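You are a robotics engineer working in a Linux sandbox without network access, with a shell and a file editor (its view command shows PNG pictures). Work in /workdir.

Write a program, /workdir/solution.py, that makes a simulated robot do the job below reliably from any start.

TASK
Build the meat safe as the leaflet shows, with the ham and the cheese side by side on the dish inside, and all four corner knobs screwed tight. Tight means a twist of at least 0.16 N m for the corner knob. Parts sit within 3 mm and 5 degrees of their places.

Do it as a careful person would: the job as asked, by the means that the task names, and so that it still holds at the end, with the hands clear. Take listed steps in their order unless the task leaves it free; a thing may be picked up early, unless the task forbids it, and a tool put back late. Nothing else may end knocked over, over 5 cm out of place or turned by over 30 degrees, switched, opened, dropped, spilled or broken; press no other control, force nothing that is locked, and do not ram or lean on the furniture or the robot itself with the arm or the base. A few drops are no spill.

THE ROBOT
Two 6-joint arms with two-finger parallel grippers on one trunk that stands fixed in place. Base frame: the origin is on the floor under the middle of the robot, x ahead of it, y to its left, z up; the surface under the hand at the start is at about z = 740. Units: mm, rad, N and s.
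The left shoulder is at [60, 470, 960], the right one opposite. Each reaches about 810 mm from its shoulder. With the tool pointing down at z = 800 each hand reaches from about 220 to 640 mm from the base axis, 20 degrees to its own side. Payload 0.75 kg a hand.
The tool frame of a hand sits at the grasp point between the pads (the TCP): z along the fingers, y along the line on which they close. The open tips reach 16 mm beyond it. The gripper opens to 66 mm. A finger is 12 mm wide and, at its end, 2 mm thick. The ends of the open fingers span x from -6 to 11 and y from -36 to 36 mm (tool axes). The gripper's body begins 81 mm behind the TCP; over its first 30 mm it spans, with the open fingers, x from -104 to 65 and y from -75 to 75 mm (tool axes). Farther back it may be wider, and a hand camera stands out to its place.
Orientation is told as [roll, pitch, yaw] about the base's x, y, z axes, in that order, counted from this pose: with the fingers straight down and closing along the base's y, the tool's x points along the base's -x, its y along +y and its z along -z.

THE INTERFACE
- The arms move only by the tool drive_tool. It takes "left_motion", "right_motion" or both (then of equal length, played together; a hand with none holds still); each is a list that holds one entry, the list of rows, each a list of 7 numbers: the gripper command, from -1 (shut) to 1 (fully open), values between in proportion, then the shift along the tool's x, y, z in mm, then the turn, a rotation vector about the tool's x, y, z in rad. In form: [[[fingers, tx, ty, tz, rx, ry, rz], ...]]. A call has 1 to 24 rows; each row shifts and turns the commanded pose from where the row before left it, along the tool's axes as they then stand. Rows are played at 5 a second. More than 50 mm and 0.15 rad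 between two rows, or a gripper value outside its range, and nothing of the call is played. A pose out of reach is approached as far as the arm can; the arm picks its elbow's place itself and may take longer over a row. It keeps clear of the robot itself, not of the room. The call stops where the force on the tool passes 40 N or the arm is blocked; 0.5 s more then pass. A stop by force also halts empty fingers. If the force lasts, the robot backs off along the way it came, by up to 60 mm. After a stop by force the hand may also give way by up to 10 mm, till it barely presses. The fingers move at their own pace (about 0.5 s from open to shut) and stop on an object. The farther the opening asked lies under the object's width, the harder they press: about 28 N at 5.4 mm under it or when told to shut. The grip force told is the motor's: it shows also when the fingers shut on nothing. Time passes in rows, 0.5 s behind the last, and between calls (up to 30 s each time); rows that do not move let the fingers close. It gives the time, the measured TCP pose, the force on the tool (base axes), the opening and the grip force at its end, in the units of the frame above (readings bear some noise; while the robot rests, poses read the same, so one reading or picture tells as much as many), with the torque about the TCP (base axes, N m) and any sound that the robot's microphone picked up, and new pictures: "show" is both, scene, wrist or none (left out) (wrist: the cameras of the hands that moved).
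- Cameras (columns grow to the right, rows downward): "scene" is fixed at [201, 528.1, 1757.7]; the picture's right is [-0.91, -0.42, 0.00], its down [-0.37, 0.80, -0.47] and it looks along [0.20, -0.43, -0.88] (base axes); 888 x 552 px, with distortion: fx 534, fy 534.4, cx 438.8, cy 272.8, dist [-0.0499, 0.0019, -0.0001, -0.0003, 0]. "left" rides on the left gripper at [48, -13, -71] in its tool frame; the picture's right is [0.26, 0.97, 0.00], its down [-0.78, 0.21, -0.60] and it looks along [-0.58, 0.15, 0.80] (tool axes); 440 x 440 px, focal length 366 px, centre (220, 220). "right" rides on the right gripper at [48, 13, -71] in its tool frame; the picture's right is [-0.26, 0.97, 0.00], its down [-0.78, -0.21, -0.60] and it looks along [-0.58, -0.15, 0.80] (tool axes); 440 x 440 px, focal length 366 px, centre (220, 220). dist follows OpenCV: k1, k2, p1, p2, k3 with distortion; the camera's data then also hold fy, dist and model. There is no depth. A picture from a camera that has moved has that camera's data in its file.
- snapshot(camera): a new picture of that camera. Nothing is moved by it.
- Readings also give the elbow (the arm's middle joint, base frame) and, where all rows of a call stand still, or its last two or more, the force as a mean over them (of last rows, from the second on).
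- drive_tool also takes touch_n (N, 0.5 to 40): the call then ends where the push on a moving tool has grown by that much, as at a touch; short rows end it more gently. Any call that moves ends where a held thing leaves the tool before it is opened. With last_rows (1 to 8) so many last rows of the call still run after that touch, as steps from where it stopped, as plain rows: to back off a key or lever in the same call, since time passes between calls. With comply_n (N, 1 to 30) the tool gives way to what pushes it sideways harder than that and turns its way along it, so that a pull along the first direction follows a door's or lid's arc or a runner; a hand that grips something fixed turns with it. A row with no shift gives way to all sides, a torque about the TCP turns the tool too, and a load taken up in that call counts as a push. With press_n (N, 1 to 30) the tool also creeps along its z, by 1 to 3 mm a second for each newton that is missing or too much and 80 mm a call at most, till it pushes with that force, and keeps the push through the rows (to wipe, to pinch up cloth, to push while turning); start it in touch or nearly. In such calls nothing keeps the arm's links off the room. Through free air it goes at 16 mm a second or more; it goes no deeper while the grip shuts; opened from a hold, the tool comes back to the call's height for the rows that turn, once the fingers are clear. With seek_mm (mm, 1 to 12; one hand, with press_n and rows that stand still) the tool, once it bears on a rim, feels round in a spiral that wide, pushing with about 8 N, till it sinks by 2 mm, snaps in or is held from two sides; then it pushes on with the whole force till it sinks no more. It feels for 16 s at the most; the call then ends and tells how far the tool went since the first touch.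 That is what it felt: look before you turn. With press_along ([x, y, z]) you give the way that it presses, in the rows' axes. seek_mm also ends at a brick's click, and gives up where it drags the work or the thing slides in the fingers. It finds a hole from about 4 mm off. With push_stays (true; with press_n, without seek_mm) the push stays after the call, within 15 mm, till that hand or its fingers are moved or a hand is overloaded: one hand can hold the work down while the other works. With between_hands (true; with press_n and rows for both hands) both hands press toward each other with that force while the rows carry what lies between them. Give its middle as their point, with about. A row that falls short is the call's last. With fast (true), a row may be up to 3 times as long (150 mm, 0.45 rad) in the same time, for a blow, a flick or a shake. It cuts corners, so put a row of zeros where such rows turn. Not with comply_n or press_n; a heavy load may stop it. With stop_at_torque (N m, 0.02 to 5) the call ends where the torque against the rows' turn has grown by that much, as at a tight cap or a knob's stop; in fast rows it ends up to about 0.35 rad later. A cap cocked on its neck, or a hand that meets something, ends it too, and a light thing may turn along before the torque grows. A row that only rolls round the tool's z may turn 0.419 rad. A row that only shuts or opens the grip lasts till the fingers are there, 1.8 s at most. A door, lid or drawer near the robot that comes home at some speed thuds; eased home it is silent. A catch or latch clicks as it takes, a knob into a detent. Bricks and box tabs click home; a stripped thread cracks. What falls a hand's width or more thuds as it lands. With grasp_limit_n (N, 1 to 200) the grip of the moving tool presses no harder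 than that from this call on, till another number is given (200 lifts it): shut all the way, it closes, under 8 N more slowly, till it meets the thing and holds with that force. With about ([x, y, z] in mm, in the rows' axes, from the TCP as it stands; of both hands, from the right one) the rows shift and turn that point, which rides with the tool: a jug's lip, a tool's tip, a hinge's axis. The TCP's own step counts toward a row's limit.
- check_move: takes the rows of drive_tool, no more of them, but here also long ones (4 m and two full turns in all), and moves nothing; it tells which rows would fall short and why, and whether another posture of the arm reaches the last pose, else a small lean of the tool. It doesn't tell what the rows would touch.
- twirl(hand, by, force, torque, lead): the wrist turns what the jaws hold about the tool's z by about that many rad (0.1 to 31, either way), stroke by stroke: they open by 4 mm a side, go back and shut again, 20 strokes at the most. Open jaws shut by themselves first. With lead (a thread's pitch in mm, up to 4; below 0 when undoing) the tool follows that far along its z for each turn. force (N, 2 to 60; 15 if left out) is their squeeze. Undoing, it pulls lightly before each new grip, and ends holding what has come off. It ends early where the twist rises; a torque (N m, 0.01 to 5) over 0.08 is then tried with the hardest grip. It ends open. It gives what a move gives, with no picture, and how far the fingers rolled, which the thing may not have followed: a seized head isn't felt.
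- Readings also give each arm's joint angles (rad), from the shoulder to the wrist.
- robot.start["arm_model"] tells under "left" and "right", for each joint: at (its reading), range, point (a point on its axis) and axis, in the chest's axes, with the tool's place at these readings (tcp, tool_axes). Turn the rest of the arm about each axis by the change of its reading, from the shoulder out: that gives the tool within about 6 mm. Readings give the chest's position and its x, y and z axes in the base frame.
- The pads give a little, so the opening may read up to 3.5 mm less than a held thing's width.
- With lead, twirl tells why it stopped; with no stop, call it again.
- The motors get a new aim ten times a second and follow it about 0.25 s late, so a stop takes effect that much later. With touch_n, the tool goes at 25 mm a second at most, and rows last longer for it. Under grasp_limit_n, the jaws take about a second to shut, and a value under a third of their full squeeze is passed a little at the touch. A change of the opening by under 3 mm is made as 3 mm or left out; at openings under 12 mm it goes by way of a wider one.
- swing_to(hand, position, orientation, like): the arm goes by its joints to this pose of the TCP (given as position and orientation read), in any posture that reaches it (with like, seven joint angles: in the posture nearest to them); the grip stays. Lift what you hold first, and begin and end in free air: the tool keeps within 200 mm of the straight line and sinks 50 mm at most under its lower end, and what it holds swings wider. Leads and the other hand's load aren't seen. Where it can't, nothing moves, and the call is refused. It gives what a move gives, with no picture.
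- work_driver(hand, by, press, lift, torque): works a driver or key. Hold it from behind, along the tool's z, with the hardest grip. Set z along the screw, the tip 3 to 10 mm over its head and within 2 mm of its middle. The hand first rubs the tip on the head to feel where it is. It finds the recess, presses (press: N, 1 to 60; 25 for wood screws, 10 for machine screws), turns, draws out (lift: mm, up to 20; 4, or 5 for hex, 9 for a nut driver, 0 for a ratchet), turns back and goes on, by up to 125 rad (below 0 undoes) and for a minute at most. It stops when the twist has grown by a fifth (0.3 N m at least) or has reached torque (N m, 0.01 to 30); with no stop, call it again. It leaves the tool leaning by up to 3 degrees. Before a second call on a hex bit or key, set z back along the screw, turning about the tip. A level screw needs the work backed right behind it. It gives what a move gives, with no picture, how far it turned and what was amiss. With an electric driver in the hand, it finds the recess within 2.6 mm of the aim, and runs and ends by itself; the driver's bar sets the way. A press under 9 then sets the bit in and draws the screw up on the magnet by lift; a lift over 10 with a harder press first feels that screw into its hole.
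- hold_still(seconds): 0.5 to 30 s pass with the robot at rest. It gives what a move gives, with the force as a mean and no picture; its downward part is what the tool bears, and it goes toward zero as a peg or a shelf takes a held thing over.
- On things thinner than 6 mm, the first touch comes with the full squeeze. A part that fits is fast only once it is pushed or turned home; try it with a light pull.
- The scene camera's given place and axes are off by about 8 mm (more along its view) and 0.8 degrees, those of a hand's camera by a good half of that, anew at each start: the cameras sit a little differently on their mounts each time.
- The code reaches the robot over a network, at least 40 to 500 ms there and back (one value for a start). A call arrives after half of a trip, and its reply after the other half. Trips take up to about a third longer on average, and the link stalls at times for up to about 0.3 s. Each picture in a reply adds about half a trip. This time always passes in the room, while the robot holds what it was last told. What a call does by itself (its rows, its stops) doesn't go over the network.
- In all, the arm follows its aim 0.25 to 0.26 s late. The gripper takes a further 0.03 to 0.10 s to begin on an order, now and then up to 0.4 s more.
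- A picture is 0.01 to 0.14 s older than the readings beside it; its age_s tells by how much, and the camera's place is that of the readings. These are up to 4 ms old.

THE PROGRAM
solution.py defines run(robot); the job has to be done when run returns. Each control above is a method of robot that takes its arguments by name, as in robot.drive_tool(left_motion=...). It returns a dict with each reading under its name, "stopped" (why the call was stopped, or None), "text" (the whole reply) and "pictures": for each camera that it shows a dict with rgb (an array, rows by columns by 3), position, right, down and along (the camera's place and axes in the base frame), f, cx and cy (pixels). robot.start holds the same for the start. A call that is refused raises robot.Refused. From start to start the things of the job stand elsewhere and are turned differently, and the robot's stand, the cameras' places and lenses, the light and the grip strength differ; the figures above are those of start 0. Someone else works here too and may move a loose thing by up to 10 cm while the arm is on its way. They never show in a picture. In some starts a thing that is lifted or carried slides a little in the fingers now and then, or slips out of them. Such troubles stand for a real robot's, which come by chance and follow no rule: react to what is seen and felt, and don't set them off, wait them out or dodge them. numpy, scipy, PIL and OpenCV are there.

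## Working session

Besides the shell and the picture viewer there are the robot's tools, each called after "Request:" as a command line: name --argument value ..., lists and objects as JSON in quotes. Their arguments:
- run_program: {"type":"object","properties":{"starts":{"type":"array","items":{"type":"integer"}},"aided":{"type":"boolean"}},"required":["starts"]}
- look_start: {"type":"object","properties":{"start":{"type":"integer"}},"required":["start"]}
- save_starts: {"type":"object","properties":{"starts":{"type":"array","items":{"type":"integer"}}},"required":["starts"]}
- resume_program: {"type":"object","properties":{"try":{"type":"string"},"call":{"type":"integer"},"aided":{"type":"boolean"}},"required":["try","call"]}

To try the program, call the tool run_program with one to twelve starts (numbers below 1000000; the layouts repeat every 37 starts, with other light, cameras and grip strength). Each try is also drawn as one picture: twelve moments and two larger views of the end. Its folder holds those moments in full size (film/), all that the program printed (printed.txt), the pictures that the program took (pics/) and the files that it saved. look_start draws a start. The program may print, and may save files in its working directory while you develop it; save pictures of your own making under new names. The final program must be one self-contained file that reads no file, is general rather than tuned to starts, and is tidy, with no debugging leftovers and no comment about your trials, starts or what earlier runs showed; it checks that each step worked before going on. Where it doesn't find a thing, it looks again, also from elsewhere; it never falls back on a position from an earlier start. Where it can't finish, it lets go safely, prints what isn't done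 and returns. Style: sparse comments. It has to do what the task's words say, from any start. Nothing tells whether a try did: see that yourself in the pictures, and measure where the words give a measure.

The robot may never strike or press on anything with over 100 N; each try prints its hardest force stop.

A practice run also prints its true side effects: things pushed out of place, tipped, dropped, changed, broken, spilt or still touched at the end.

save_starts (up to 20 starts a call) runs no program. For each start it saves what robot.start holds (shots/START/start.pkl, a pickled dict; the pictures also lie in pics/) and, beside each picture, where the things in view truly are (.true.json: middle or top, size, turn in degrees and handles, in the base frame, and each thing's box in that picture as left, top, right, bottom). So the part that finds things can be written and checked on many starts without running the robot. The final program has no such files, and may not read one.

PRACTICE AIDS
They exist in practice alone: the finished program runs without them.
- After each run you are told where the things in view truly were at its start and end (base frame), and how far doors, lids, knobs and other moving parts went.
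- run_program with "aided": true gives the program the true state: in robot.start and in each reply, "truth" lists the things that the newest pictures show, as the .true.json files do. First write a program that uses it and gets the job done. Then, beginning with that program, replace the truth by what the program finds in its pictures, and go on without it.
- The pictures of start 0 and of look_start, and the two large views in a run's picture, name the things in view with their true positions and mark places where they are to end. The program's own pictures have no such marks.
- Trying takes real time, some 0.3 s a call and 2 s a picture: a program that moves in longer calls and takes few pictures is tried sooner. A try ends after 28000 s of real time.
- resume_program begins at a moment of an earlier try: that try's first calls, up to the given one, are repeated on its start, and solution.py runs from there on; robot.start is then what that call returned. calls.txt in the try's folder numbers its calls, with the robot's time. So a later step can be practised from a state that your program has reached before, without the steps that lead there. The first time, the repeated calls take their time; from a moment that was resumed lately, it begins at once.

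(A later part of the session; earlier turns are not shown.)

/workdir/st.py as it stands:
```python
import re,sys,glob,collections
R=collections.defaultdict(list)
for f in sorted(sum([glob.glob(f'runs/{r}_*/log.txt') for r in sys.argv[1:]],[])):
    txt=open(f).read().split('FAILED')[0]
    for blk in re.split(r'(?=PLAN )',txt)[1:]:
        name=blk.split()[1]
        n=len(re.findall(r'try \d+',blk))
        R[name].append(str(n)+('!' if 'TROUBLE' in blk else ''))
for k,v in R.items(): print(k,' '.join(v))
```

Request:
run_program --starts '[224,225,226,227,228,229,230,231,232,233,234,235]'

```text
start 224: the program ran to its end; ended at 2403 s after 1472 calls; force stops 0; side effects: none; picture: runs/049_start224/film.png
truly, at the start (base frame, mm): safe base middle [369.0, 53.0, 754.0], turned -100.0 degrees; larder dish middle [578.0, 104.0, 749.0], turned -68.0 degrees; piece of ham middle [574.0, -55.0, 759.0], turned 26.0 degrees; small cheese middle [602.0, -147.0, 758.0], turned 5.0 degrees; corner post middle [342.0, 248.0, 829.0], turned -94.0 degrees; corner post middle [402.0, 244.0, 829.0], turned 176.0 degrees; corner post middle [462.0, 239.0, 829.0], turned -94.0 degrees; corner post middle [522.0, 235.0, 829.0], turned -4.0 degrees; long mesh panel middle [444.0, 465.0, 810.0], turned -20.0 degrees; short mesh panel middle [428.0, 420.0, 810.0], turned -20.0 degrees; long mesh panel middle [412.0, 375.0, 810.0], turned -20.0 degrees; short mesh panel middle [395.0, 330.0, 810.0], turned -20.0 degrees; top frame middle [420.0, -233.0, 746.0], turned -91.0 degrees; mesh lid middle [748.0, -336.0, 759.0], turned 100.0 degrees; corner knob middle [367.0, -415.0, 750.0], turned 41.0 degrees; corner knob middle [313.0, -427.0, 750.0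], turned 30.0 degrees
truly, at the end (base frame, mm): safe base middle [366.0, 52.0, 754.0], turned -100.0 degrees; larder dish middle [366.0, 53.0, 774.0], turned -100.0 degrees; piece of ham middle [371.0, 87.0, 788.0], turned 81.0 degrees; small cheese middle [361.0, 15.0, 787.0], turned 85.0 degrees; corner post middle [278.0, -31.0, 834.0], turned -13.0 degrees; corner post middle [312.0, 160.0, 834.0], turned -102.0 degrees; corner post middle [420.0, -56.0, 834.0], turned 78.0 degrees; corner post middle [454.0, 135.0, 834.0], turned 167.0 degrees; long mesh panel middle [295.0, 65.0, 831.0], turned -100.0 degrees; short mesh panel middle [384.0, 148.0, 831.0], turned 170.0 degrees; long mesh panel middle [437.0, 40.0, 831.0], turned 80.0 degrees; short mesh panel middle [349.0, -44.0, 831.0], turned -10.0 degrees; top frame middle [366.0, 53.0, 900.0], turned 80.0 degrees; mesh lid middle [366.0, 52.0, 918.0], turned 79.0 degrees; corner knob middle [311.0, 160.0, 917.0], turned -137.0 degrees; corner knob middle [278.0, -31.0, 917.0], turned -128.0 degrees
DONE calls 1472

start 225: the program ran to its end; ended at 2294 s after 1273 calls; force stops 0; side effects: none; picture: runs/049_start225/film.png
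truly, at the start (base frame, mm): safe base middle [387.0, -38.0, 754.0], turned -83.0 degrees; larder dish middle [588.0, 7.0, 749.0], turned 178.0 degrees; piece of ham middle [637.0, -157.0, 759.0], turned -33.0 degrees; small cheese middle [565.0, -270.0, 758.0], turned -116.0 degrees; corner post middle [321.0, 134.0, 829.0], turned -91.0 degrees; corner post middle [381.0, 133.0, 829.0], turned 179.0 degrees; corner post middle [441.0, 132.0, 829.0], turned -91.0 degrees; corner post middle [501.0, 130.0, 829.0], turned -1.0 degrees; long mesh panel middle [454.0, 355.0, 810.0], turned -8.0 degrees; short mesh panel middle [447.0, 307.0, 810.0], turned -8.0 degrees; long mesh panel middle [440.0, 260.0, 810.0], turned -8.0 degrees; short mesh panel middle [434.0, 212.0, 810.0], turned -8.0 degrees; top frame middle [385.0, -313.0, 746.0], turned -94.0 degrees; mesh lid middle [683.0, -458.0, 759.0], turned 93.0 degrees; corner knob middle [402.0, -479.0, 750.0], turned 9.0 degrees; corner knob middle [368.0, -555.0, 750.0], turned 100.0 degrees
truly, at the end (base frame, mm): safe base middle [387.0, -38.0, 754.0], turned -83.0 degrees; larder dish middle [388.0, -37.0, 774.0], turned -83.0 degrees; piece of ham middle [383.0, -3.0, 788.0], turned -84.0 degrees; small cheese middle [392.0, -72.0, 787.0], turned -133.0 degrees; corner post middle [447.0, 67.0, 834.0], turned -176.0 degrees; corner post middle [470.0, -125.0, 834.0], turned 94.0 degrees; corner post middle [303.0, 50.0, 834.0], turned -83.0 degrees; short mesh panel middle [375.0, 59.0, 831.0], turned -173.0 degrees; long mesh panel middle [458.0, -28.0, 831.0], turned -83.0 degrees; short mesh panel middle [400.0, -134.0, 831.0], turned -172.0 degrees; top frame middle [387.0, -37.0, 900.0],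 turned 97.0 degrees; mesh lid middle [387.0, -38.0, 918.0], turned 97.0 degrees; corner knob middle [327.0, -143.0, 917.0], turned 111.0 degrees; corner knob middle [470.0, -125.0, 916.0], turned -75.0 degrees; corner knob middle [447.0, 67.0, 916.0], turned -104.0 degrees; corner knob middle [303.0, 51.0, 917.0], turned -61.0 degrees
DONE calls 1273

start 226: the program ran to its end; ended at 2653 s after 1370 calls; force stops 0; side effects: none; picture: runs/049_start226/film.png
truly, at the start (base frame, mm): safe base middle [398.0, 64.0, 754.0], turned -89.0 degrees; larder dish middle [586.0, 36.0, 749.0], turned -93.0 degrees; piece of ham middle [597.0, -109.0, 759.0], turned -9.0 degrees; small cheese middle [623.0, -205.0, 758.0], turned 49.0 degrees; corner post middle [316.0, 257.0, 829.0], turned -92.0 degrees; corner post middle [376.0, 255.0, 829.0], turned 178.0 degrees; corner post middle [436.0, 254.0, 829.0], turned -92.0 degrees; corner post middle [496.0, 252.0, 829.0], turned -2.0 degrees; long mesh panel middle [434.0, 495.0, 810.0], turned 8.0 degrees; short mesh panel middle [441.0, 447.0, 810.0], turned 8.0 degrees; long mesh panel middle [448.0, 400.0, 810.0], turned 8.0 degrees; short mesh panel middle [455.0, 352.0, 810.0], turned 8.0 degrees; top frame middle [413.0, -192.0, 746.0], turned -91.0 degrees; mesh lid middle [667.0, -395.0, 759.0], turned 94.0 degrees; corner knob middle [371.0, -363.0, 750.0], turned 81.0 degrees; corner knob middle [315.0, -414.0, 750.0], turned 0.0 degrees
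truly, at the end (base frame, mm): safe base middle [398.0, 63.0, 754.0], turned -89.0 degrees; larder dish middle [398.0, 64.0, 774.0], turned -89.0 degrees; piece of ham middle [398.0, 100.0, 788.0], turned -88.0 degrees; small cheese middle [398.0, 27.0, 787.0], turned 91.0 degrees; corner post middle [328.0, -35.0, 834.0], turned -2.0 degrees; corner post middle [325.0, 158.0, 834.0], turned -91.0 degrees; corner post middle [472.0, -32.0, 834.0], turned 88.0 degrees; corner post middle [468.0, 161.0, 834.0], turned 178.0 degrees; long mesh panel middle [326.0, 62.0, 831.0], turned -89.0 degrees; short mesh panel middle [397.0, 160.0, 831.0], turned -179.0 degrees; long mesh panel middle [470.0, 65.0, 831.0], turned 92.0 degrees; short mesh panel middle [400.0, -34.0, 831.0], turned -179.0 degrees; top frame middle [398.0, 64.0, 900.0], turned 91.0 degrees; mesh lid middle [398.0, 64.0, 918.0], turned 91.0 degrees; corner knob middle [472.0, -32.0, 916.0], turned -25.0 degrees; corner knob middle [328.0, -35.0, 916.0], turned 107.0 degrees
DONE calls 1370

start 227: the program ran to its end; ended at 2512 s after 1358 calls; force stops 0; side effects: none; picture: runs/049_start227/film.png
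truly, at the start (base frame, mm): safe base middle [369.0, -42.0, 754.0], turned -98.0 degrees; larder dish middle [583.0, -41.0, 749.0], turned -63.0 degrees; piece of ham middle [564.0, -196.0, 759.0], turned 24.0 degrees; small cheese middle [590.0, -325.0, 758.0], turned -105.0 degrees; corner post middle [376.0, 132.0, 829.0], turned -86.0 degrees; corner post middle [436.0, 136.0, 829.0], turned -176.0 degrees; corner post middle [495.0, 141.0, 829.0], turned -86.0 degrees; corner post middle [555.0, 145.0, 829.0], turned 4.0 degrees; long mesh panel middle [444.0, 365.0, 810.0], turned -32.0 degrees; short mesh panel middle [419.0, 325.0, 810.0], turned -32.0 degrees; long mesh panel middle [393.0, 284.0, 810.0], turned -32.0 degrees; short mesh panel middle [367.0, 244.0, 810.0], turned -32.0 degrees; top frame middle [388.0, -316.0, 746.0], turned -92.0 degrees; mesh lid middle [647.0, -460.0, 759.0], turned 11.0 degrees; corner knob middle [332.0, -488.0, 750.0], turned 168.0 degrees; corner knob middle [392.0, -485.0, 750.0], turned 79.0 degrees
truly, at the end (base frame, mm): safe base middle [369.0, -42.0, 754.0], turned -98.0 degrees; larder dish middle [370.0, -43.0, 774.0], turned 82.0 degrees; piece of ham middle [373.0, -10.0, 788.0], turned 83.0 degrees; small cheese middle [365.0, -77.0, 787.0], turned -101.0 degrees; corner post middle [427.0, -148.0, 834.0], turned 79.0 degrees; corner post middle [454.0, 44.0, 834.0], turned 169.0 degrees; corner post middle [311.0, 64.0, 834.0], turned -101.0 degrees; corner post middle [284.0, -129.0, 834.0], turned -11.0 degrees; long mesh panel middle [440.0, -52.0, 831.0], turned -98.0 degrees; short mesh panel middle [383.0, 54.0, 831.0], turned 172.0 degrees; long mesh panel middle [298.0, -32.0, 831.0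], turned -98.0 degrees; short mesh panel middle [356.0, -138.0, 831.0], turned -8.0 degrees; top frame middle [370.0, -42.0, 900.0], turned 82.0 degrees; mesh lid middle [371.0, -41.0, 918.0], turned 82.0 degrees; corner knob middle [284.0, -129.0, 916.0], turned -51.0 degrees; corner knob middle [311.0, 64.0, 916.0], turned -118.0 degrees
DONE calls 1358

start 228: the program ran to its end; ended at 2971 s after 1641 calls; force stops 0; side effects: none; picture: runs/049_start228/film.png
truly, at the start (base frame, mm): safe base middle [367.0, 94.0, 754.0], turned -87.0 degrees; larder dish middle [578.0, 151.0, 749.0], turned 96.0 degrees; piece of ham middle [579.0, 6.0, 759.0], turned -33.0 degrees; small cheese middle [556.0, -148.0, 758.0], turned -176.0 degrees; corner post middle [441.0, 283.0, 829.0], turned -90.0 degrees; corner post middle [501.0, 283.0, 829.0], turned -180.0 degrees; corner post middle [561.0, 283.0, 829.0], turned -90.0 degrees; corner post middle [621.0, 284.0, 829.0], turned 0.0 degrees; long mesh panel middle [468.0, 521.0, 810.0], turned 21.0 degrees; short mesh panel middle [485.0, 476.0, 810.0], turned 21.0 degrees; long mesh panel middle [502.0, 431.0, 810.0], turned 21.0 degrees; short mesh panel middle [519.0, 386.0, 810.0], turned 21.0 degrees; top frame middle [380.0, -164.0, 746.0], turned -87.0 degrees; mesh lid middle [692.0, -301.0, 759.0], turned -4.0 degrees; corner knob middle [377.0, -332.0, 750.0], turned 107.0 degrees; corner knob middle [334.0, -398.0, 750.0], turned 18.0 degrees
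truly, at the end (base frame, mm): safe base middle [365.0, 95.0, 754.0], turned -87.0 degrees; larder dish middle [365.0, 95.0, 774.0], turned 92.0 degrees; piece of ham middle [365.0, 130.0, 788.0], turned -88.0 degrees; small cheese middle [367.0, 59.0, 787.0], turned -111.0 degrees; corner post middle [442.0, 1.0, 834.0], turned 90.0 degrees; corner post middle [433.0, 195.0, 834.0], turned 180.0 degrees; corner post middle [298.0, -5.0, 834.0], turned 0.0 degrees; corner post middle [290.0, 188.0, 834.0], turned -90.0 degrees; long mesh panel middle [293.0, 92.0, 831.0], turned -87.0 degrees; short mesh panel middle [362.0, 191.0, 831.0], turned -177.0 degrees; long mesh panel middle [438.0, 98.0, 831.0], turned -87.0 degrees; short mesh panel middle [370.0, -2.0, 831.0], turned 3.0 degrees; top frame middle [366.0, 95.0, 900.0], turned 93.0 degrees; mesh lid middle [366.0, 94.0, 918.0], turned 93.0 degrees; corner knob middle [290.0, 188.0, 916.0], turned -108.0 degrees; corner knob middle [442.0, 1.0, 916.0], turned -97.0 degrees
DONE calls 1641

start 229: the program ran to its end; ended at 2630 s after 1384 calls; force stops 0; side effects: none; picture: runs/049_start229/film.png
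truly, at the start (base frame, mm): safe base middle [401.0, 52.0, 754.0], turned -85.0 degrees; larder dish middle [599.0, 94.0, 749.0], turned -92.0 degrees; piece of ham middle [635.0, -55.0, 759.0], turned -7.0 degrees; small cheese middle [601.0, -186.0, 758.0], turned 158.0 degrees; corner post middle [345.0, 229.0, 829.0], turned -93.0 degrees; corner post middle [405.0, 225.0, 829.0], turned 177.0 degrees; corner post middle [465.0, 222.0, 829.0], turned -93.0 degrees; corner post middle [525.0, 218.0, 829.0], turned -3.0 degrees; long mesh panel middle [398.0, 446.0, 810.0], turned -25.0 degrees; short mesh panel middle [378.0, 403.0, 810.0], turned -25.0 degrees; long mesh panel middle [357.0, 359.0, 810.0], turned -25.0 degrees; short mesh panel middle [336.0, 316.0, 810.0], turned -25.0 degrees; top frame middle [397.0, -227.0, 746.0], turned -105.0 degrees; mesh lid middle [721.0, -390.0, 759.0], turned 82.0 degrees; corner knob middle [396.0, -448.0, 750.0], turned 78.0 degrees; corner knob middle [551.0, -513.0, 750.0], turned -87.0 degrees
truly, at the end (base frame, mm): safe base middle [401.0, 52.0, 754.0], turned -85.0 degrees; corner post middle [321.0, 143.0, 834.0], turned -88.0 degrees; corner post middle [338.0, -50.0, 834.0], turned 2.0 degrees; long mesh panel middle [329.0, 47.0, 831.0], turned -85.0 degrees; short mesh panel middle [409.0, -44.0, 831.0], turned 5.0 degrees; top frame middle [401.0, 53.0, 900.0], turned 95.0 degrees; mesh lid middle [401.0, 53.0, 918.0], turned 94.0 degrees; corner knob middle [338.0, -50.0, 916.0], turned 143.0 degrees; corner knob middle [464.0, 155.0, 916.0], turned -17.0 degrees; corner knob middle [481.0, -38.0, 916.0], turned -92.0 degrees; corner knob middle [321.0, 143.0, 916.0], turned 46.0 degrees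; panel block middle [367.0, 381.0, 755.0], turned -115.0 degrees
DONE calls 1384

start 230: the program ran to its end; ended at 2689 s after 1552 calls; force stops 0; side effects: none; picture: runs/049_start230/film.png
truly, at the start (base frame, mm): safe base middle [374.0, -48.0, 754.0], turned -89.0 degrees; larder dish middle [613.0, 12.0, 749.0], turned -63.0 degrees; piece of ham middle [564.0, -136.0, 759.0], turned 0.0 degrees; small cheese middle [602.0, -243.0, 758.0], turned 138.0 degrees; corner post middle [350.0, 175.0, 829.0], turned -95.0 degrees; corner post middle [409.0, 170.0, 829.0], turned 175.0 degrees; corner post middle [469.0, 165.0, 829.0], turned -95.0 degrees; corner post middle [529.0, 160.0, 829.0], turned -5.0 degrees; long mesh panel middle [432.0, 399.0, 810.0], turned -5.0 degrees; short mesh panel middle [427.0, 351.0, 810.0], turned -5.0 degrees; long mesh panel middle [423.0, 303.0, 810.0], turned -5.0 degrees; short mesh panel middle [419.0, 256.0, 810.0], turned -5.0 degrees; top frame middle [369.0, -309.0, 746.0], turned -95.0 degrees; mesh lid middle [652.0, -415.0, 759.0], turned -178.0 degrees; corner knob middle [503.0, -356.0, 750.0], turned -19.0 degrees; post block middle [439.0, 167.0, 752.0], turned -95.0 degrees
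truly, at the end (base frame, mm): safe base middle [374.0, -48.0, 754.0], turned -89.0 degrees; larder dish middle [374.0, -48.0, 774.0], turned -88.0 degrees; piece of ham middle [373.0, -13.0, 788.0], turned -90.0 degrees; corner post middle [449.0, -143.0, 834.0], turned 89.0 degrees; corner post middle [444.0, 51.0, 834.0], turned 179.0 degrees; corner post middle [304.0, -147.0, 834.0], turned -1.0 degrees; long mesh panel middle [446.0, -46.0, 831.0], turned 92.0 degrees; short mesh panel middle [372.0, 49.0, 831.0], turned -178.0 degrees; short mesh panel middle [376.0, -145.0, 831.0], turned -178.0 degrees; top frame middle [375.0, -49.0, 900.0], turned 91.0 degrees; mesh lid middle [376.0, -49.0, 918.0], turned -89.0 degrees; corner knob middle [444.0, 51.0, 916.0], turned 9.0 degrees; corner knob middle [304.0, -147.0, 917.0], turned -32.0 degrees; corner knob middle [449.0, -143.0, 916.0], turned 66.0 degrees; corner knob middle [300.0, 46.0, 917.0], turned -3.0 degrees; panel block middle [426.0, 327.0, 755.0], turned -95.0 degrees
DONE calls 1552

start 231: the program ran to its end; ended at 3200 s after 2014 calls; force stops 0; side effects: none; picture: runs/049_start231/film.png
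truly, at the start (base frame, mm): safe base middle [479.0, -91.0, 754.0], turned -85.0 degrees; larder dish middle [663.0, -66.0, 749.0], turned 99.0 degrees; piece of ham middle [612.0, -271.0, 759.0], turned 96.0 degrees; small cheese middle [610.0, -367.0, 758.0], turned -3.0 degrees; corner post middle [388.0, 98.0, 829.0], turned -91.0 degrees; corner post middle [448.0, 96.0, 829.0], turned 179.0 degrees; corner post middle [508.0, 94.0, 829.0], turned -91.0 degrees; corner post middle [568.0, 93.0, 829.0], turned -1.0 degrees; long mesh panel middle [483.0, 326.0, 810.0], turned -16.0 degrees; short mesh panel middle [470.0, 280.0, 810.0], turned -16.0 degrees; long mesh panel middle [456.0, 234.0, 810.0], turned -16.0 degrees; short mesh panel middle [442.0, 188.0, 810.0], turned -16.0 degrees; top frame middle [448.0, -369.0, 746.0], turned -83.0 degrees; mesh lid middle [679.0, -572.0, 759.0], turned -78.0 degrees; corner knob middle [381.0, -529.0, 750.0], turned 66.0 degrees; corner knob middle [527.0, -666.0, 750.0], turned 56.0 degrees
truly, at the end (base frame, mm): safe base middle [479.0, -91.0, 754.0], turned -85.0 degrees; larder dish middle [478.0, -92.0, 774.0], turned 95.0 degrees; piece of ham middle [477.0, -56.0, 788.0], turned 94.0 degrees; small cheese middle [483.0, -127.0, 787.0], turned -91.0 degrees; corner post middle [543.0, 11.0, 834.0], turned -178.0 degrees; corner post middle [559.0, -182.0, 834.0], turned 92.0 degrees; corner post middle [415.0, -193.0, 834.0], turned 2.0 degrees; corner post middle [399.0, 0.0, 834.0], turned -88.0 degrees; long mesh panel middle [407.0, -96.0, 831.0], turned -85.0 degrees; short mesh panel middle [471.0, 5.0, 831.0], turned -175.0 degrees; long mesh panel middle [551.0, -85.0, 831.0], turned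 -85.0 degrees; short mesh panel middle [488.0, -187.0, 831.0], turned -175.0 degrees; top frame middle [479.0, -91.0, 900.0], turned 95.0 degrees; mesh lid middle [480.0, -91.0, 918.0], turned -85.0 degrees; corner knob middle [416.0, -192.0, 917.0], turned 175.0 degrees; corner knob middle [559.0, -182.0, 916.0], turned 55.0 degrees
DONE calls 2014

start 232: the program ran to its end; ended at 2513 s after 1343 calls; force stops 0; side effects: none; picture: runs/049_start232/film.png
truly, at the start (base frame, mm): safe base middle [391.0, -47.0, 754.0], turned -89.0 degrees; larder dish middle [605.0, -37.0, 749.0], turned -16.0 degrees; piece of ham middle [580.0, -153.0, 759.0], turned 94.0 degrees; small cheese middle [601.0, -324.0, 758.0], turned 83.0 degrees; corner post middle [364.0, 122.0, 829.0], turned -74.0 degrees; corner post middle [421.0, 139.0, 829.0], turned -164.0 degrees; corner post middle [479.0, 156.0, 829.0], turned -74.0 degrees; corner post middle [537.0, 173.0, 829.0], turned 16.0 degrees; long mesh panel middle [369.0, 390.0, 810.0], turned -3.0 degrees; short mesh panel middle [367.0, 342.0, 810.0], turned -3.0 degrees; long mesh panel middle [365.0, 294.0, 810.0], turned -3.0 degrees; short mesh panel middle [363.0, 246.0, 810.0], turned -3.0 degrees; top frame middle [417.0, -297.0, 746.0], turned -92.0 degrees; mesh lid middle [733.0, -502.0, 759.0], turned 103.0 degrees; corner knob middle [412.0, -525.0, 750.0], turned 84.0 degrees; corner knob middle [310.0, -631.0, 750.0], turned -74.0 degrees
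truly, at the end (base frame, mm): safe base middle [391.0, -48.0, 754.0], turned -90.0 degrees; larder dish middle [392.0, -49.0, 774.0], turned 90.0 degrees; piece of ham middle [391.0, -13.0, 788.0], turned 89.0 degrees; small cheese middle [391.0, -84.0, 787.0], turned 120.0 degrees; corner post middle [462.0, -145.0, 834.0], turned 88.0 degrees; corner post middle [463.0, 49.0, 834.0], turned 177.0 degrees; corner post middle [319.0, 50.0, 834.0], turned -92.0 degrees; corner post middle [319.0, -145.0, 834.0], turned -3.0 degrees; short mesh panel middle [392.0, 49.0, 831.0], turned -180.0 degrees; long mesh panel middle [319.0, -47.0, 831.0], turned -90.0 degrees; short mesh panel middle [391.0, -145.0, 831.0], turned 180.0 degrees; top frame middle [391.0, -48.0, 900.0], turned 90.0 degrees; mesh lid middle [391.0, -48.0, 918.0], turned 90.0 degrees; corner knob middle [319.0, -145.0, 917.0], turned 169.0 degrees; corner knob middle [319.0, 50.0, 917.0], turned 135.0 degrees; corner knob middle [463.0, 49.0, 916.0], turned -57.0 degrees
DONE calls 1343

start 233: the program ran to its end; ended at 2561 s after 1309 calls; force stops 0; side effects: none; picture: runs/049_start233/film.png
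truly, at the start (base frame, mm): safe base middle [396.0, -5.0, 754.0], turned -94.0 degrees; larder dish middle [578.0, 33.0, 749.0], turned -89.0 degrees; piece of ham middle [585.0, -212.0, 759.0], turned 97.0 degrees; small cheese middle [594.0, -330.0, 758.0], turned -81.0 degrees; corner post middle [382.0, 194.0, 829.0], turned -99.0 degrees; corner post middle [442.0, 185.0, 829.0], turned 171.0 degrees; corner post middle [501.0, 175.0, 829.0], turned -99.0 degrees; corner post middle [560.0, 165.0, 829.0], turned -9.0 degrees; long mesh panel middle [430.0, 432.0, 810.0], turned 26.0 degrees; short mesh panel middle [451.0, 389.0, 810.0], turned 26.0 degrees; long mesh panel middle [472.0, 346.0, 810.0], turned 26.0 degrees; short mesh panel middle [493.0, 303.0, 810.0], turned 26.0 degrees; top frame middle [402.0, -264.0, 746.0], turned -92.0 degrees; mesh lid middle [598.0, -501.0, 759.0], turned 62.0 degrees; corner knob middle [313.0, -431.0, 750.0], turned -78.0 degrees; corner knob middle [373.0, -526.0, 750.0], turned -152.0 degrees
truly, at the end (base frame, mm): safe base middle [396.0, -5.0, 754.0], turned -94.0 degrees; larder dish middle [396.0, -5.0, 774.0], turned -94.0 degrees; piece of ham middle [399.0, 29.0, 788.0], turned 87.0 degrees; small cheese middle [394.0, -39.0, 787.0], turned -13.0 degrees; corner post middle [461.0, -107.0, 834.0], turned 84.0 degrees; corner post middle [474.0, 87.0, 834.0], turned 173.0 degrees; corner post middle [332.0, 96.0, 834.0], turned -95.0 degrees; corner post middle [318.0, -96.0, 834.0], turned -6.0 degrees; long mesh panel middle [325.0, 0.0, 831.0], turned -94.0 degrees; short mesh panel middle [403.0, 92.0, 831.0], turned -4.0 degrees; long mesh panel middle [468.0, -9.0, 831.0], turned -94.0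 degrees; short mesh panel middle [390.0, -102.0, 831.0], turned 176.0 degrees; top frame middle [396.0, -5.0, 900.0], turned 86.0 degrees; mesh lid middle [397.0, -4.0, 918.0], turned 86.0 degrees; corner knob middle [332.0, 96.0, 917.0], turned -52.0 degrees; corner knob middle [461.0, -107.0, 916.0], turned 90.0 degrees
DONE calls 1309

start 234: the program ran to its end; ended at 2172 s after 1295 calls; force stops 0; side effects: none; picture: runs/049_start234/film.png
truly, at the start (base frame, mm): safe base middle [416.0, -1.0, 754.0], turned 97.0 degrees; larder dish middle [630.0, -28.0, 749.0], turned -2.0 degrees; piece of ham middle [651.0, -204.0, 759.0], turned -54.0 degrees; small cheese middle [596.0, -305.0, 758.0], turned -172.0 degrees; corner post middle [378.0, 168.0, 829.0], turned -86.0 degrees; corner post middle [438.0, 172.0, 829.0], turned -176.0 degrees; corner post middle [498.0, 177.0, 829.0], turned -86.0 degrees; corner post middle [558.0, 181.0, 829.0], turned 4.0 degrees; long mesh panel middle [516.0, 400.0, 810.0], turned -18.0 degrees; short mesh panel middle [501.0, 354.0, 810.0], turned -18.0 degrees; long mesh panel middle [485.0, 308.0, 810.0], turned -18.0 degrees; short mesh panel middle [470.0, 263.0, 810.0], turned -18.0 degrees; top frame middle [452.0, -264.0, 746.0], turned -92.0 degrees; mesh lid middle [706.0, -478.0, 759.0], turned 161.0 degrees; corner knob middle [402.0, -415.0, 750.0], turned -65.0 degrees; corner knob middle [418.0, -535.0, 750.0], turned 22.0 degrees
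truly, at the end (base frame, mm): safe base middle [416.0, -1.0, 754.0], turned 97.0 degrees; larder dish middle [417.0, -2.0, 774.0], turned 97.0 degrees; piece of ham middle [411.0, 34.0, 788.0], turned -84.0 degrees; small cheese middle [420.0, -36.0, 787.0], turned -117.0 degrees; corner post middle [500.0, -88.0, 834.0], turned 95.0 degrees; corner post middle [475.0, 104.0, 834.0], turned -176.0 degrees; corner post middle [333.0, 86.0, 834.0], turned -86.0 degrees; corner post middle [357.0, -107.0, 834.0], turned 4.0 degrees; long mesh panel middle [488.0, 8.0, 831.0], turned -82.0 degrees; short mesh panel middle [404.0, 95.0, 831.0], turned 7.0 degrees; long mesh panel middle [345.0, -10.0, 831.0], turned -82.0 degrees; short mesh panel middle [429.0, -97.0, 831.0], turned -172.0 degrees; top frame middle [416.0, 0.0, 900.0], turned 97.0 degrees; mesh lid middle [417.0, 0.0, 918.0], turned -83.0 degrees; corner knob middle [475.0, 104.0, 916.0], turned 33.0 degrees; corner knob middle [357.0, -107.0, 916.0], turned 105.0 degrees
DONE calls 1295

start 235: the program ran to its end; ended at 614 s after 208 calls; force stops 0; side effects: none; picture: runs/049_start235/film.png
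truly, at the start (base frame, mm): safe base middle [362.0, 60.0, 754.0], turned -89.0 degrees; larder dish middle [530.0, 72.0, 749.0], turned -99.0 degrees; piece of ham middle [532.0, -121.0, 759.0], turned -71.0 degrees; small cheese middle [649.0, -197.0, 758.0], turned -100.0 degrees; corner post middle [356.0, 244.0, 829.0], turned -98.0 degrees; corner post middle [415.0, 236.0, 829.0], turned 172.0 degrees; corner post middle [475.0, 228.0, 829.0], turned -98.0 degrees; corner post middle [534.0, 220.0, 829.0], turned -8.0 degrees; long mesh panel middle [476.0, 460.0, 810.0], turned 6.0 degrees; short mesh panel middle [481.0, 412.0, 810.0], turned 6.0 degrees; long mesh panel middle [487.0, 365.0, 810.0], turned 6.0 degrees; short mesh panel middle [492.0, 317.0, 810.0], turned 6.0 degrees; top frame middle [384.0, -273.0, 746.0], turned -176.0 degrees; mesh lid middle [688.0, -341.0, 759.0], turned 6.0 degrees; corner knob middle [420.0, -447.0, 750.0], turned 17.0 degrees; corner knob middle [367.0, -555.0, 750.0], turned -150.0 degrees
truly, at the end (base frame, mm): safe base middle [362.0, 60.0, 754.0], turned -89.0 degrees; larder dish middle [361.0, 60.0, 774.0], turned -89.0 degrees; piece of ham middle [489.0, 36.0, 772.0], turned -101.0 degrees; small cheese middle [649.0, -197.0, 758.0], turned -100.0 degrees; corner post middle [356.0, 244.0, 829.0], turned -98.0 degrees; corner post middle [415.0, 236.0, 829.0], turned 172.0 degrees; corner post middle [475.0, 228.0, 829.0], turned -98.0 degrees; corner post middle [534.0, 220.0, 829.0], turned -8.0 degrees; long mesh panel middle [476.0, 460.0, 810.0], turned 6.0 degrees; short mesh panel middle [481.0, 412.0, 810.0], turned 6.0 degrees; long mesh panel middle [487.0, 365.0, 810.0], turned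 6.0 degrees; short mesh panel middle [492.0, 317.0, 810.0], turned 6.0 degrees; top frame middle [384.0, -273.0, 746.0], turned -176.0 degrees; mesh lid middle [688.0, -341.0, 759.0], turned 6.0 degrees; corner knob middle [420.0, -447.0, 750.0], turned 17.0 degrees; corner knob middle [367.0, -555.0, 750.0], turned -150.0 degrees
FAILED ('set_ham',) the ham is not to be seen
```

```bash
cd /workdir; python3 st.py 049; grep -n "TROUBLE\|STOP\|FAILED" runs/049_start*/log.txt | cut -c1-200; awk '/CHECKPOINT set_dish/{f=1} f' runs/049_start235/log.txt | cut -c1-220 | head -70
```

```text
dish 1 1 1 1 1 1 1 1 1 1 0! 1 1
ham 0 0! 0 1 2 0 1 2 2 1 1 0 1 1 1 1 2 1 0 0!
cheese 2 1 2 1 1 1 2 2 2 1 1
post 1 4 1 1 2 3 2 1 1 2 1 2 2 1 2 1 2 1 1 1 1 1 1 1 2 1 1 1 3 2 1 1 1 1 1 1 2 1 2 1 1 1 1 2 2 1 1 1 2
panel 1 1 1 1 2 1 1 1 1 1 2 1 1 2 1 1 1 3! 12! 6 1 2 1 1 2 5 1 1 1 2 5! 5 5 12! 0 8 2 9 6 1 2 1 1 2 2 1 4 1 1 1 1 1
top 1 1 1 1 1 1 1 1 1 1 1
knob 1 1 1 1 1 1 1 1 1 1 1 1 1 1 1 1 1 1 1 0! 1 1 1 1 1 1 2 1 2 1 1 1 1 1 0! 1 1 1 1 1 1 1 1 1 1 1 3 1 1
lid 1 9 1 1 1 1 1 1 1 1 1 1
runs/049_start224/log.txt:61:   STOP 180 drive_tool stopped in row 3 (right hand): the held thing left the tool; the commanded pose is now the measured one
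runs/049_start224/log.txt:62:TROUBLE right arm stopped: stopped in row 3 (right hand): the held thing left the tool; the commanded pose is now the measured one
runs/049_start228/log.txt:172:   try 2 TROUBLE the left arm cannot reach [ 371.    1. 1030.]
runs/049_start228/log.txt:198:TROUBLE the panel does not go in
runs/049_start228/log.txt:321:   refind knob [286, 287] share 0.00 of 47 TROUBLE the knob is not where it was
runs/049_start230/log.txt:221:   try 4 TROUBLE the left arm cannot reach [ 302.  -37. 1027.]
runs/049_start231/log.txt:187:TROUBLE the panel does not go in
runs/049_start231/log.txt:411:   refind knob [372, 373] share 0.00 of 48 TROUBLE the knob is not where it was
runs/049_start234/log.txt:37:   refind dish [43] share 0.33 of 42 TROUBLE the dish is not where it was
runs/049_start235/log.txt:55:   STOP 164 drive_tool stopped in row 19 (right hand): the held thing left the tool; the commanded pose is now the measured one
runs/049_start235/log.txt:56:TROUBLE right arm stopped: stopped in row 19 (right hand): the held thing left the tool; the commanded pose is now the measured one
runs/049_start235/log.txt:81:FAILED the ham is not to be seen
CHECKPOINT set_dish call 147 cpu 103
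PLAN ham right 3.2 tilt 16 [ 2.45 -0.   31.22] lean  to [35.  0.  0.] yaw 180.0 lean 0.0 call 147
   refind ham [55] share 0.86 of 43 moved [-0.99 -0.65 -0.3  -0.   -0.    0.22]
   refind ham [55, 56] share 0.83 of 46 moved [ 0.41 -0.33 -0.07 -0.    0.    0.01]
   refind ham [55, 56, 57] share 0.88 of 48 moved [-0.19  0.1  -0.27 -0.    0.   -0.02]
   shut 55.2 miss [-0.36  0.32  0.41 -0.19  0.22  0.1 ]
   study ham [58] share 0.74 of 44 moved [-0.34 -0.35  6.24  3.39  3.14  1.1 ]
PLAN ham right 0.3 tilt 21 [ 3.65 -1.45 36.73]   to [35.  0.  0.] yaw 180.0 lean 0.0 call 161
   STOP 164 drive_tool stopped in row 19 (right hand): the held thing left the tool; the commanded pose is now the measured one
TROUBLE right arm stopped: stopped in row 19 (right hand): the held thing left the tool; the commanded pose is now the measured one
   find ham 0 0 [417.4  49.2 740. ] yaw -83.2 lean 0.0
   find ham 1 0 [417.4  49.2 740. ] yaw -83.2 lean 0.0
   fallen [0.48 0.34]
   find ham 2 0.48 [489.1  36.  740. ] yaw -86.9 lean 0.0
   fallen [0.44 0.29]
   find ham 3 0.44 [488.4  36.4 740. ] yaw -87.2 lean 0.0
   fallen [0.45 0.29]
   find ham 4 0.45 [488.8  35.8 740. ] yaw -86.8 lean 0.0
   fallen [0.4  0.29]
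   find ham 5 0.4 [494.6  38.  739.9] yaw -95.9 lean 0.0
   fallen [0.45 0.26]
   find ham 6 0.45 [490.3  39.3 740. ] yaw -97.2 lean 0.0
   find ham 0 0 [417.4  49.2 740. ] yaw -83.2 lean 0.0
   find ham 1 0 [417.4  49.2 740. ] yaw -83.2 lean 0.0
   fallen [0.52 0.46 0.26]
   find ham 2 0.52 [487.9  33.7 740. ] yaw -81.7 lean 0.0
   fallen [0.52 0.49 0.38]
   find ham 3 0.52 [488.2  34.1 740. ] yaw -81.5 lean 0.0
   fallen [0.5  0.41 0.38]
   find ham 4 0.5 [488.   33.4 740. ] yaw -81.4 lean 0.0
   fallen [0.5  0.41 0.38]
   find ham 5 0.5 [488.   33.4 740. ] yaw -81.4 lean 0.0
   fallen [0.51 0.35 0.27]
   find ham 6 0.51 [489.6  30.5 740.1] yaw -71.5 lean 0.0
FAILED the ham is not to be seen
Traceback (most recent call last):
  File "solution.py", line 1801, in locate
    views = self.find([thing], spot, 130, turns, step, 340, matcher=match_fallen)
  File "solution.py", line 1233, in find
    raise Failed(f"the {things[0].name} is not to be seen")
<run_path>.Failed: the ham is not to be seen

During handling of the above exception, another exception occurred:

Traceback (most recent call last):
  File "solution.py", line 2166, in steps
    getattr(job, step[0])(*step[1:])
    ~~~~~~~~~~~~~~~~~~~~~^^^^^^^^^^^
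  File "solution.py", line 1928, in set_ham
    self.install([self.ham], spots(35, 0), lambda: spots(-35, 0) + spots(-15, 0, 0.5, -0.5, 1, -1, np.pi / 2), fetch=self.fetch_ham)
    ~~~~~~~~~~~~^^^^^^^^^^^^^^^^^^^^^^^^^^^^^^^^^^^^^^^^^^^^^^^^^^^^^^^^^^^^^^^^^^^^^^^^^^^^^^^^^^^^^^^^^^^^^^^^^^^^^^^^^^^^^^^^^^^^
  File "solution.py", line 1867, in install
    self.recover(lost)
    ~~~~~~~~~~~~^^^^^^
  File "solution.py", line 1846, in recover
    self.locate(thing)
    ~~~~~~~~~~~^^^^^^^
  File "solution.py", line 1803, in locate
    views = self.find([thing], spot, 330, turns, step, 430, matcher=match_fallen)
  File "solution.py", line 1233, in find
    raise Failed(f"the {things[0].name} is not to be seen")
<run_path>.Failed: the ham is not to be seen
```

View /workdir/runs/049_start235/film.png

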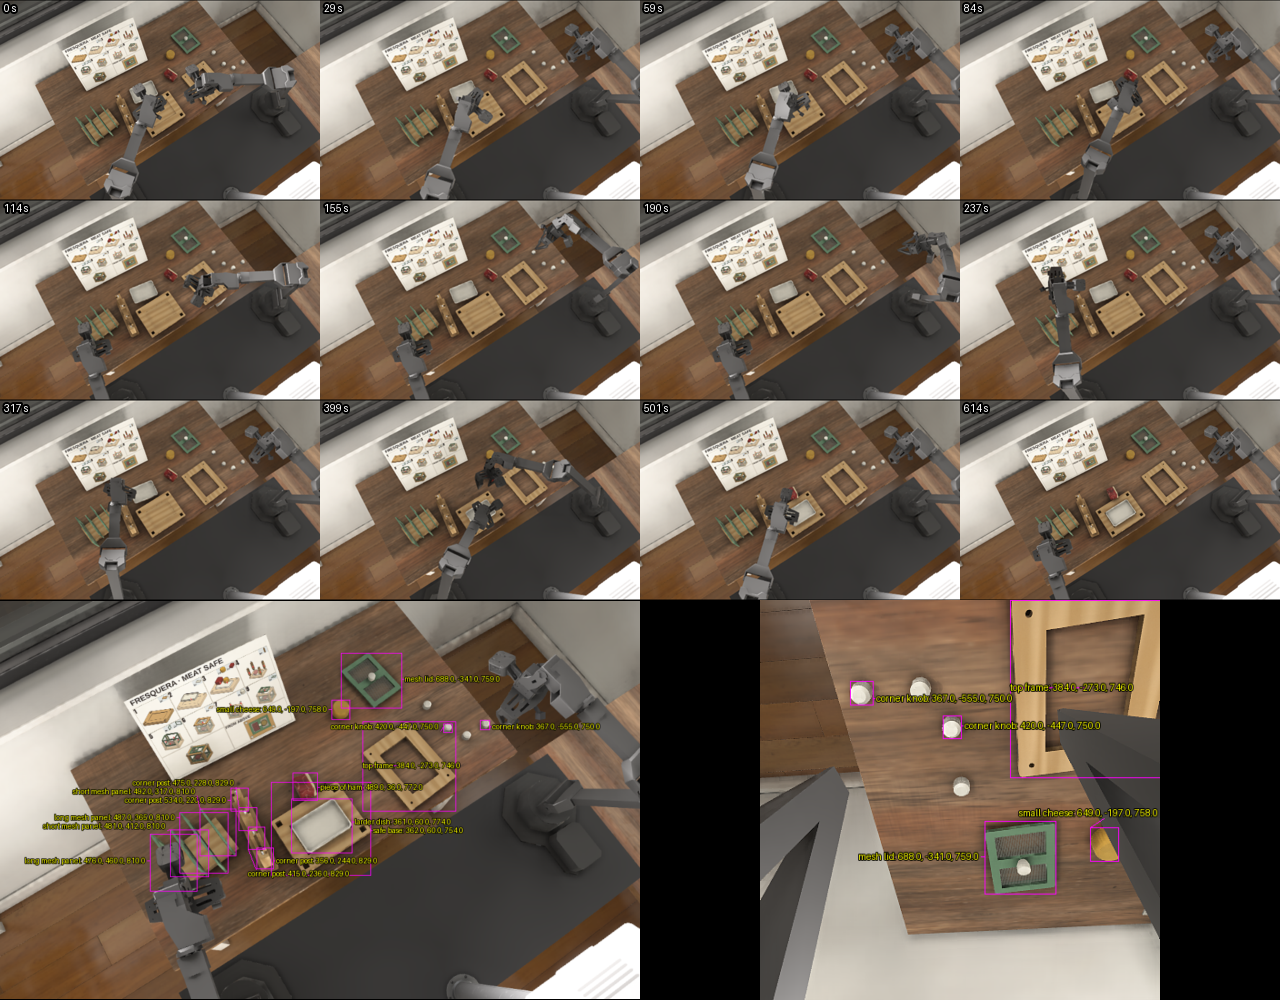

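```bash
cd /workdir && cat vw.py; ls runs/049_start235 | head -20; python3 vw.py 049_start235 "[57,58,59,60,61,62,63,64,65]" 3 1
```

```text
import pickle, sys, numpy as np, cv2
def load(run): return pickle.load(open(f'runs/{run}/views.pkl','rb'))
def sheet(ims, cols, out, scale=1.0, labels=None):
    ims=[cv2.resize(np.ascontiguousarray(i),None,fx=scale,fy=scale,interpolation=cv2.INTER_CUBIC if scale>1 else cv2.INTER_AREA) for i in ims]
    h=max(i.shape[0] for i in ims); w=max(i.shape[1] for i in ims)
    rows=-(-len(ims)//cols); S=np.zeros((rows*h,cols*w,3),np.uint8)
    for k,i in enumerate(ims):
        if labels: cv2.putText(i,str(labels[k]),(4,14),0,0.45,(255,255,0),1)
        S[k//cols*h:k//cols*h+i.shape[0],k%cols*w:k%cols*w+i.shape[1]]=i
    cv2.imwrite(out,S[...,::-1])
if __name__=='__main__':
    V=load(sys.argv[1])
    if len(sys.argv)==2:
        print([(k,v['tag'],v['side'][0]) for k,v in enumerate(V)])
    else:
        idx=eval(sys.argv[2]); idx=list(idx)
        sheet([V[k]['rgb'] for k in idx],int(sys.argv[3]),'v/s.png',float(sys.argv[4]) if len(sys.argv)>4 else 1,[f"{k} {V[k]['tag']}" for k in idx])
calls.txt
ck_set_dish.pkl
ck_survey.pkl
film
film.png
log.txt
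pics
printed.txt
servo.pkl
solution.py
views.pkl
```

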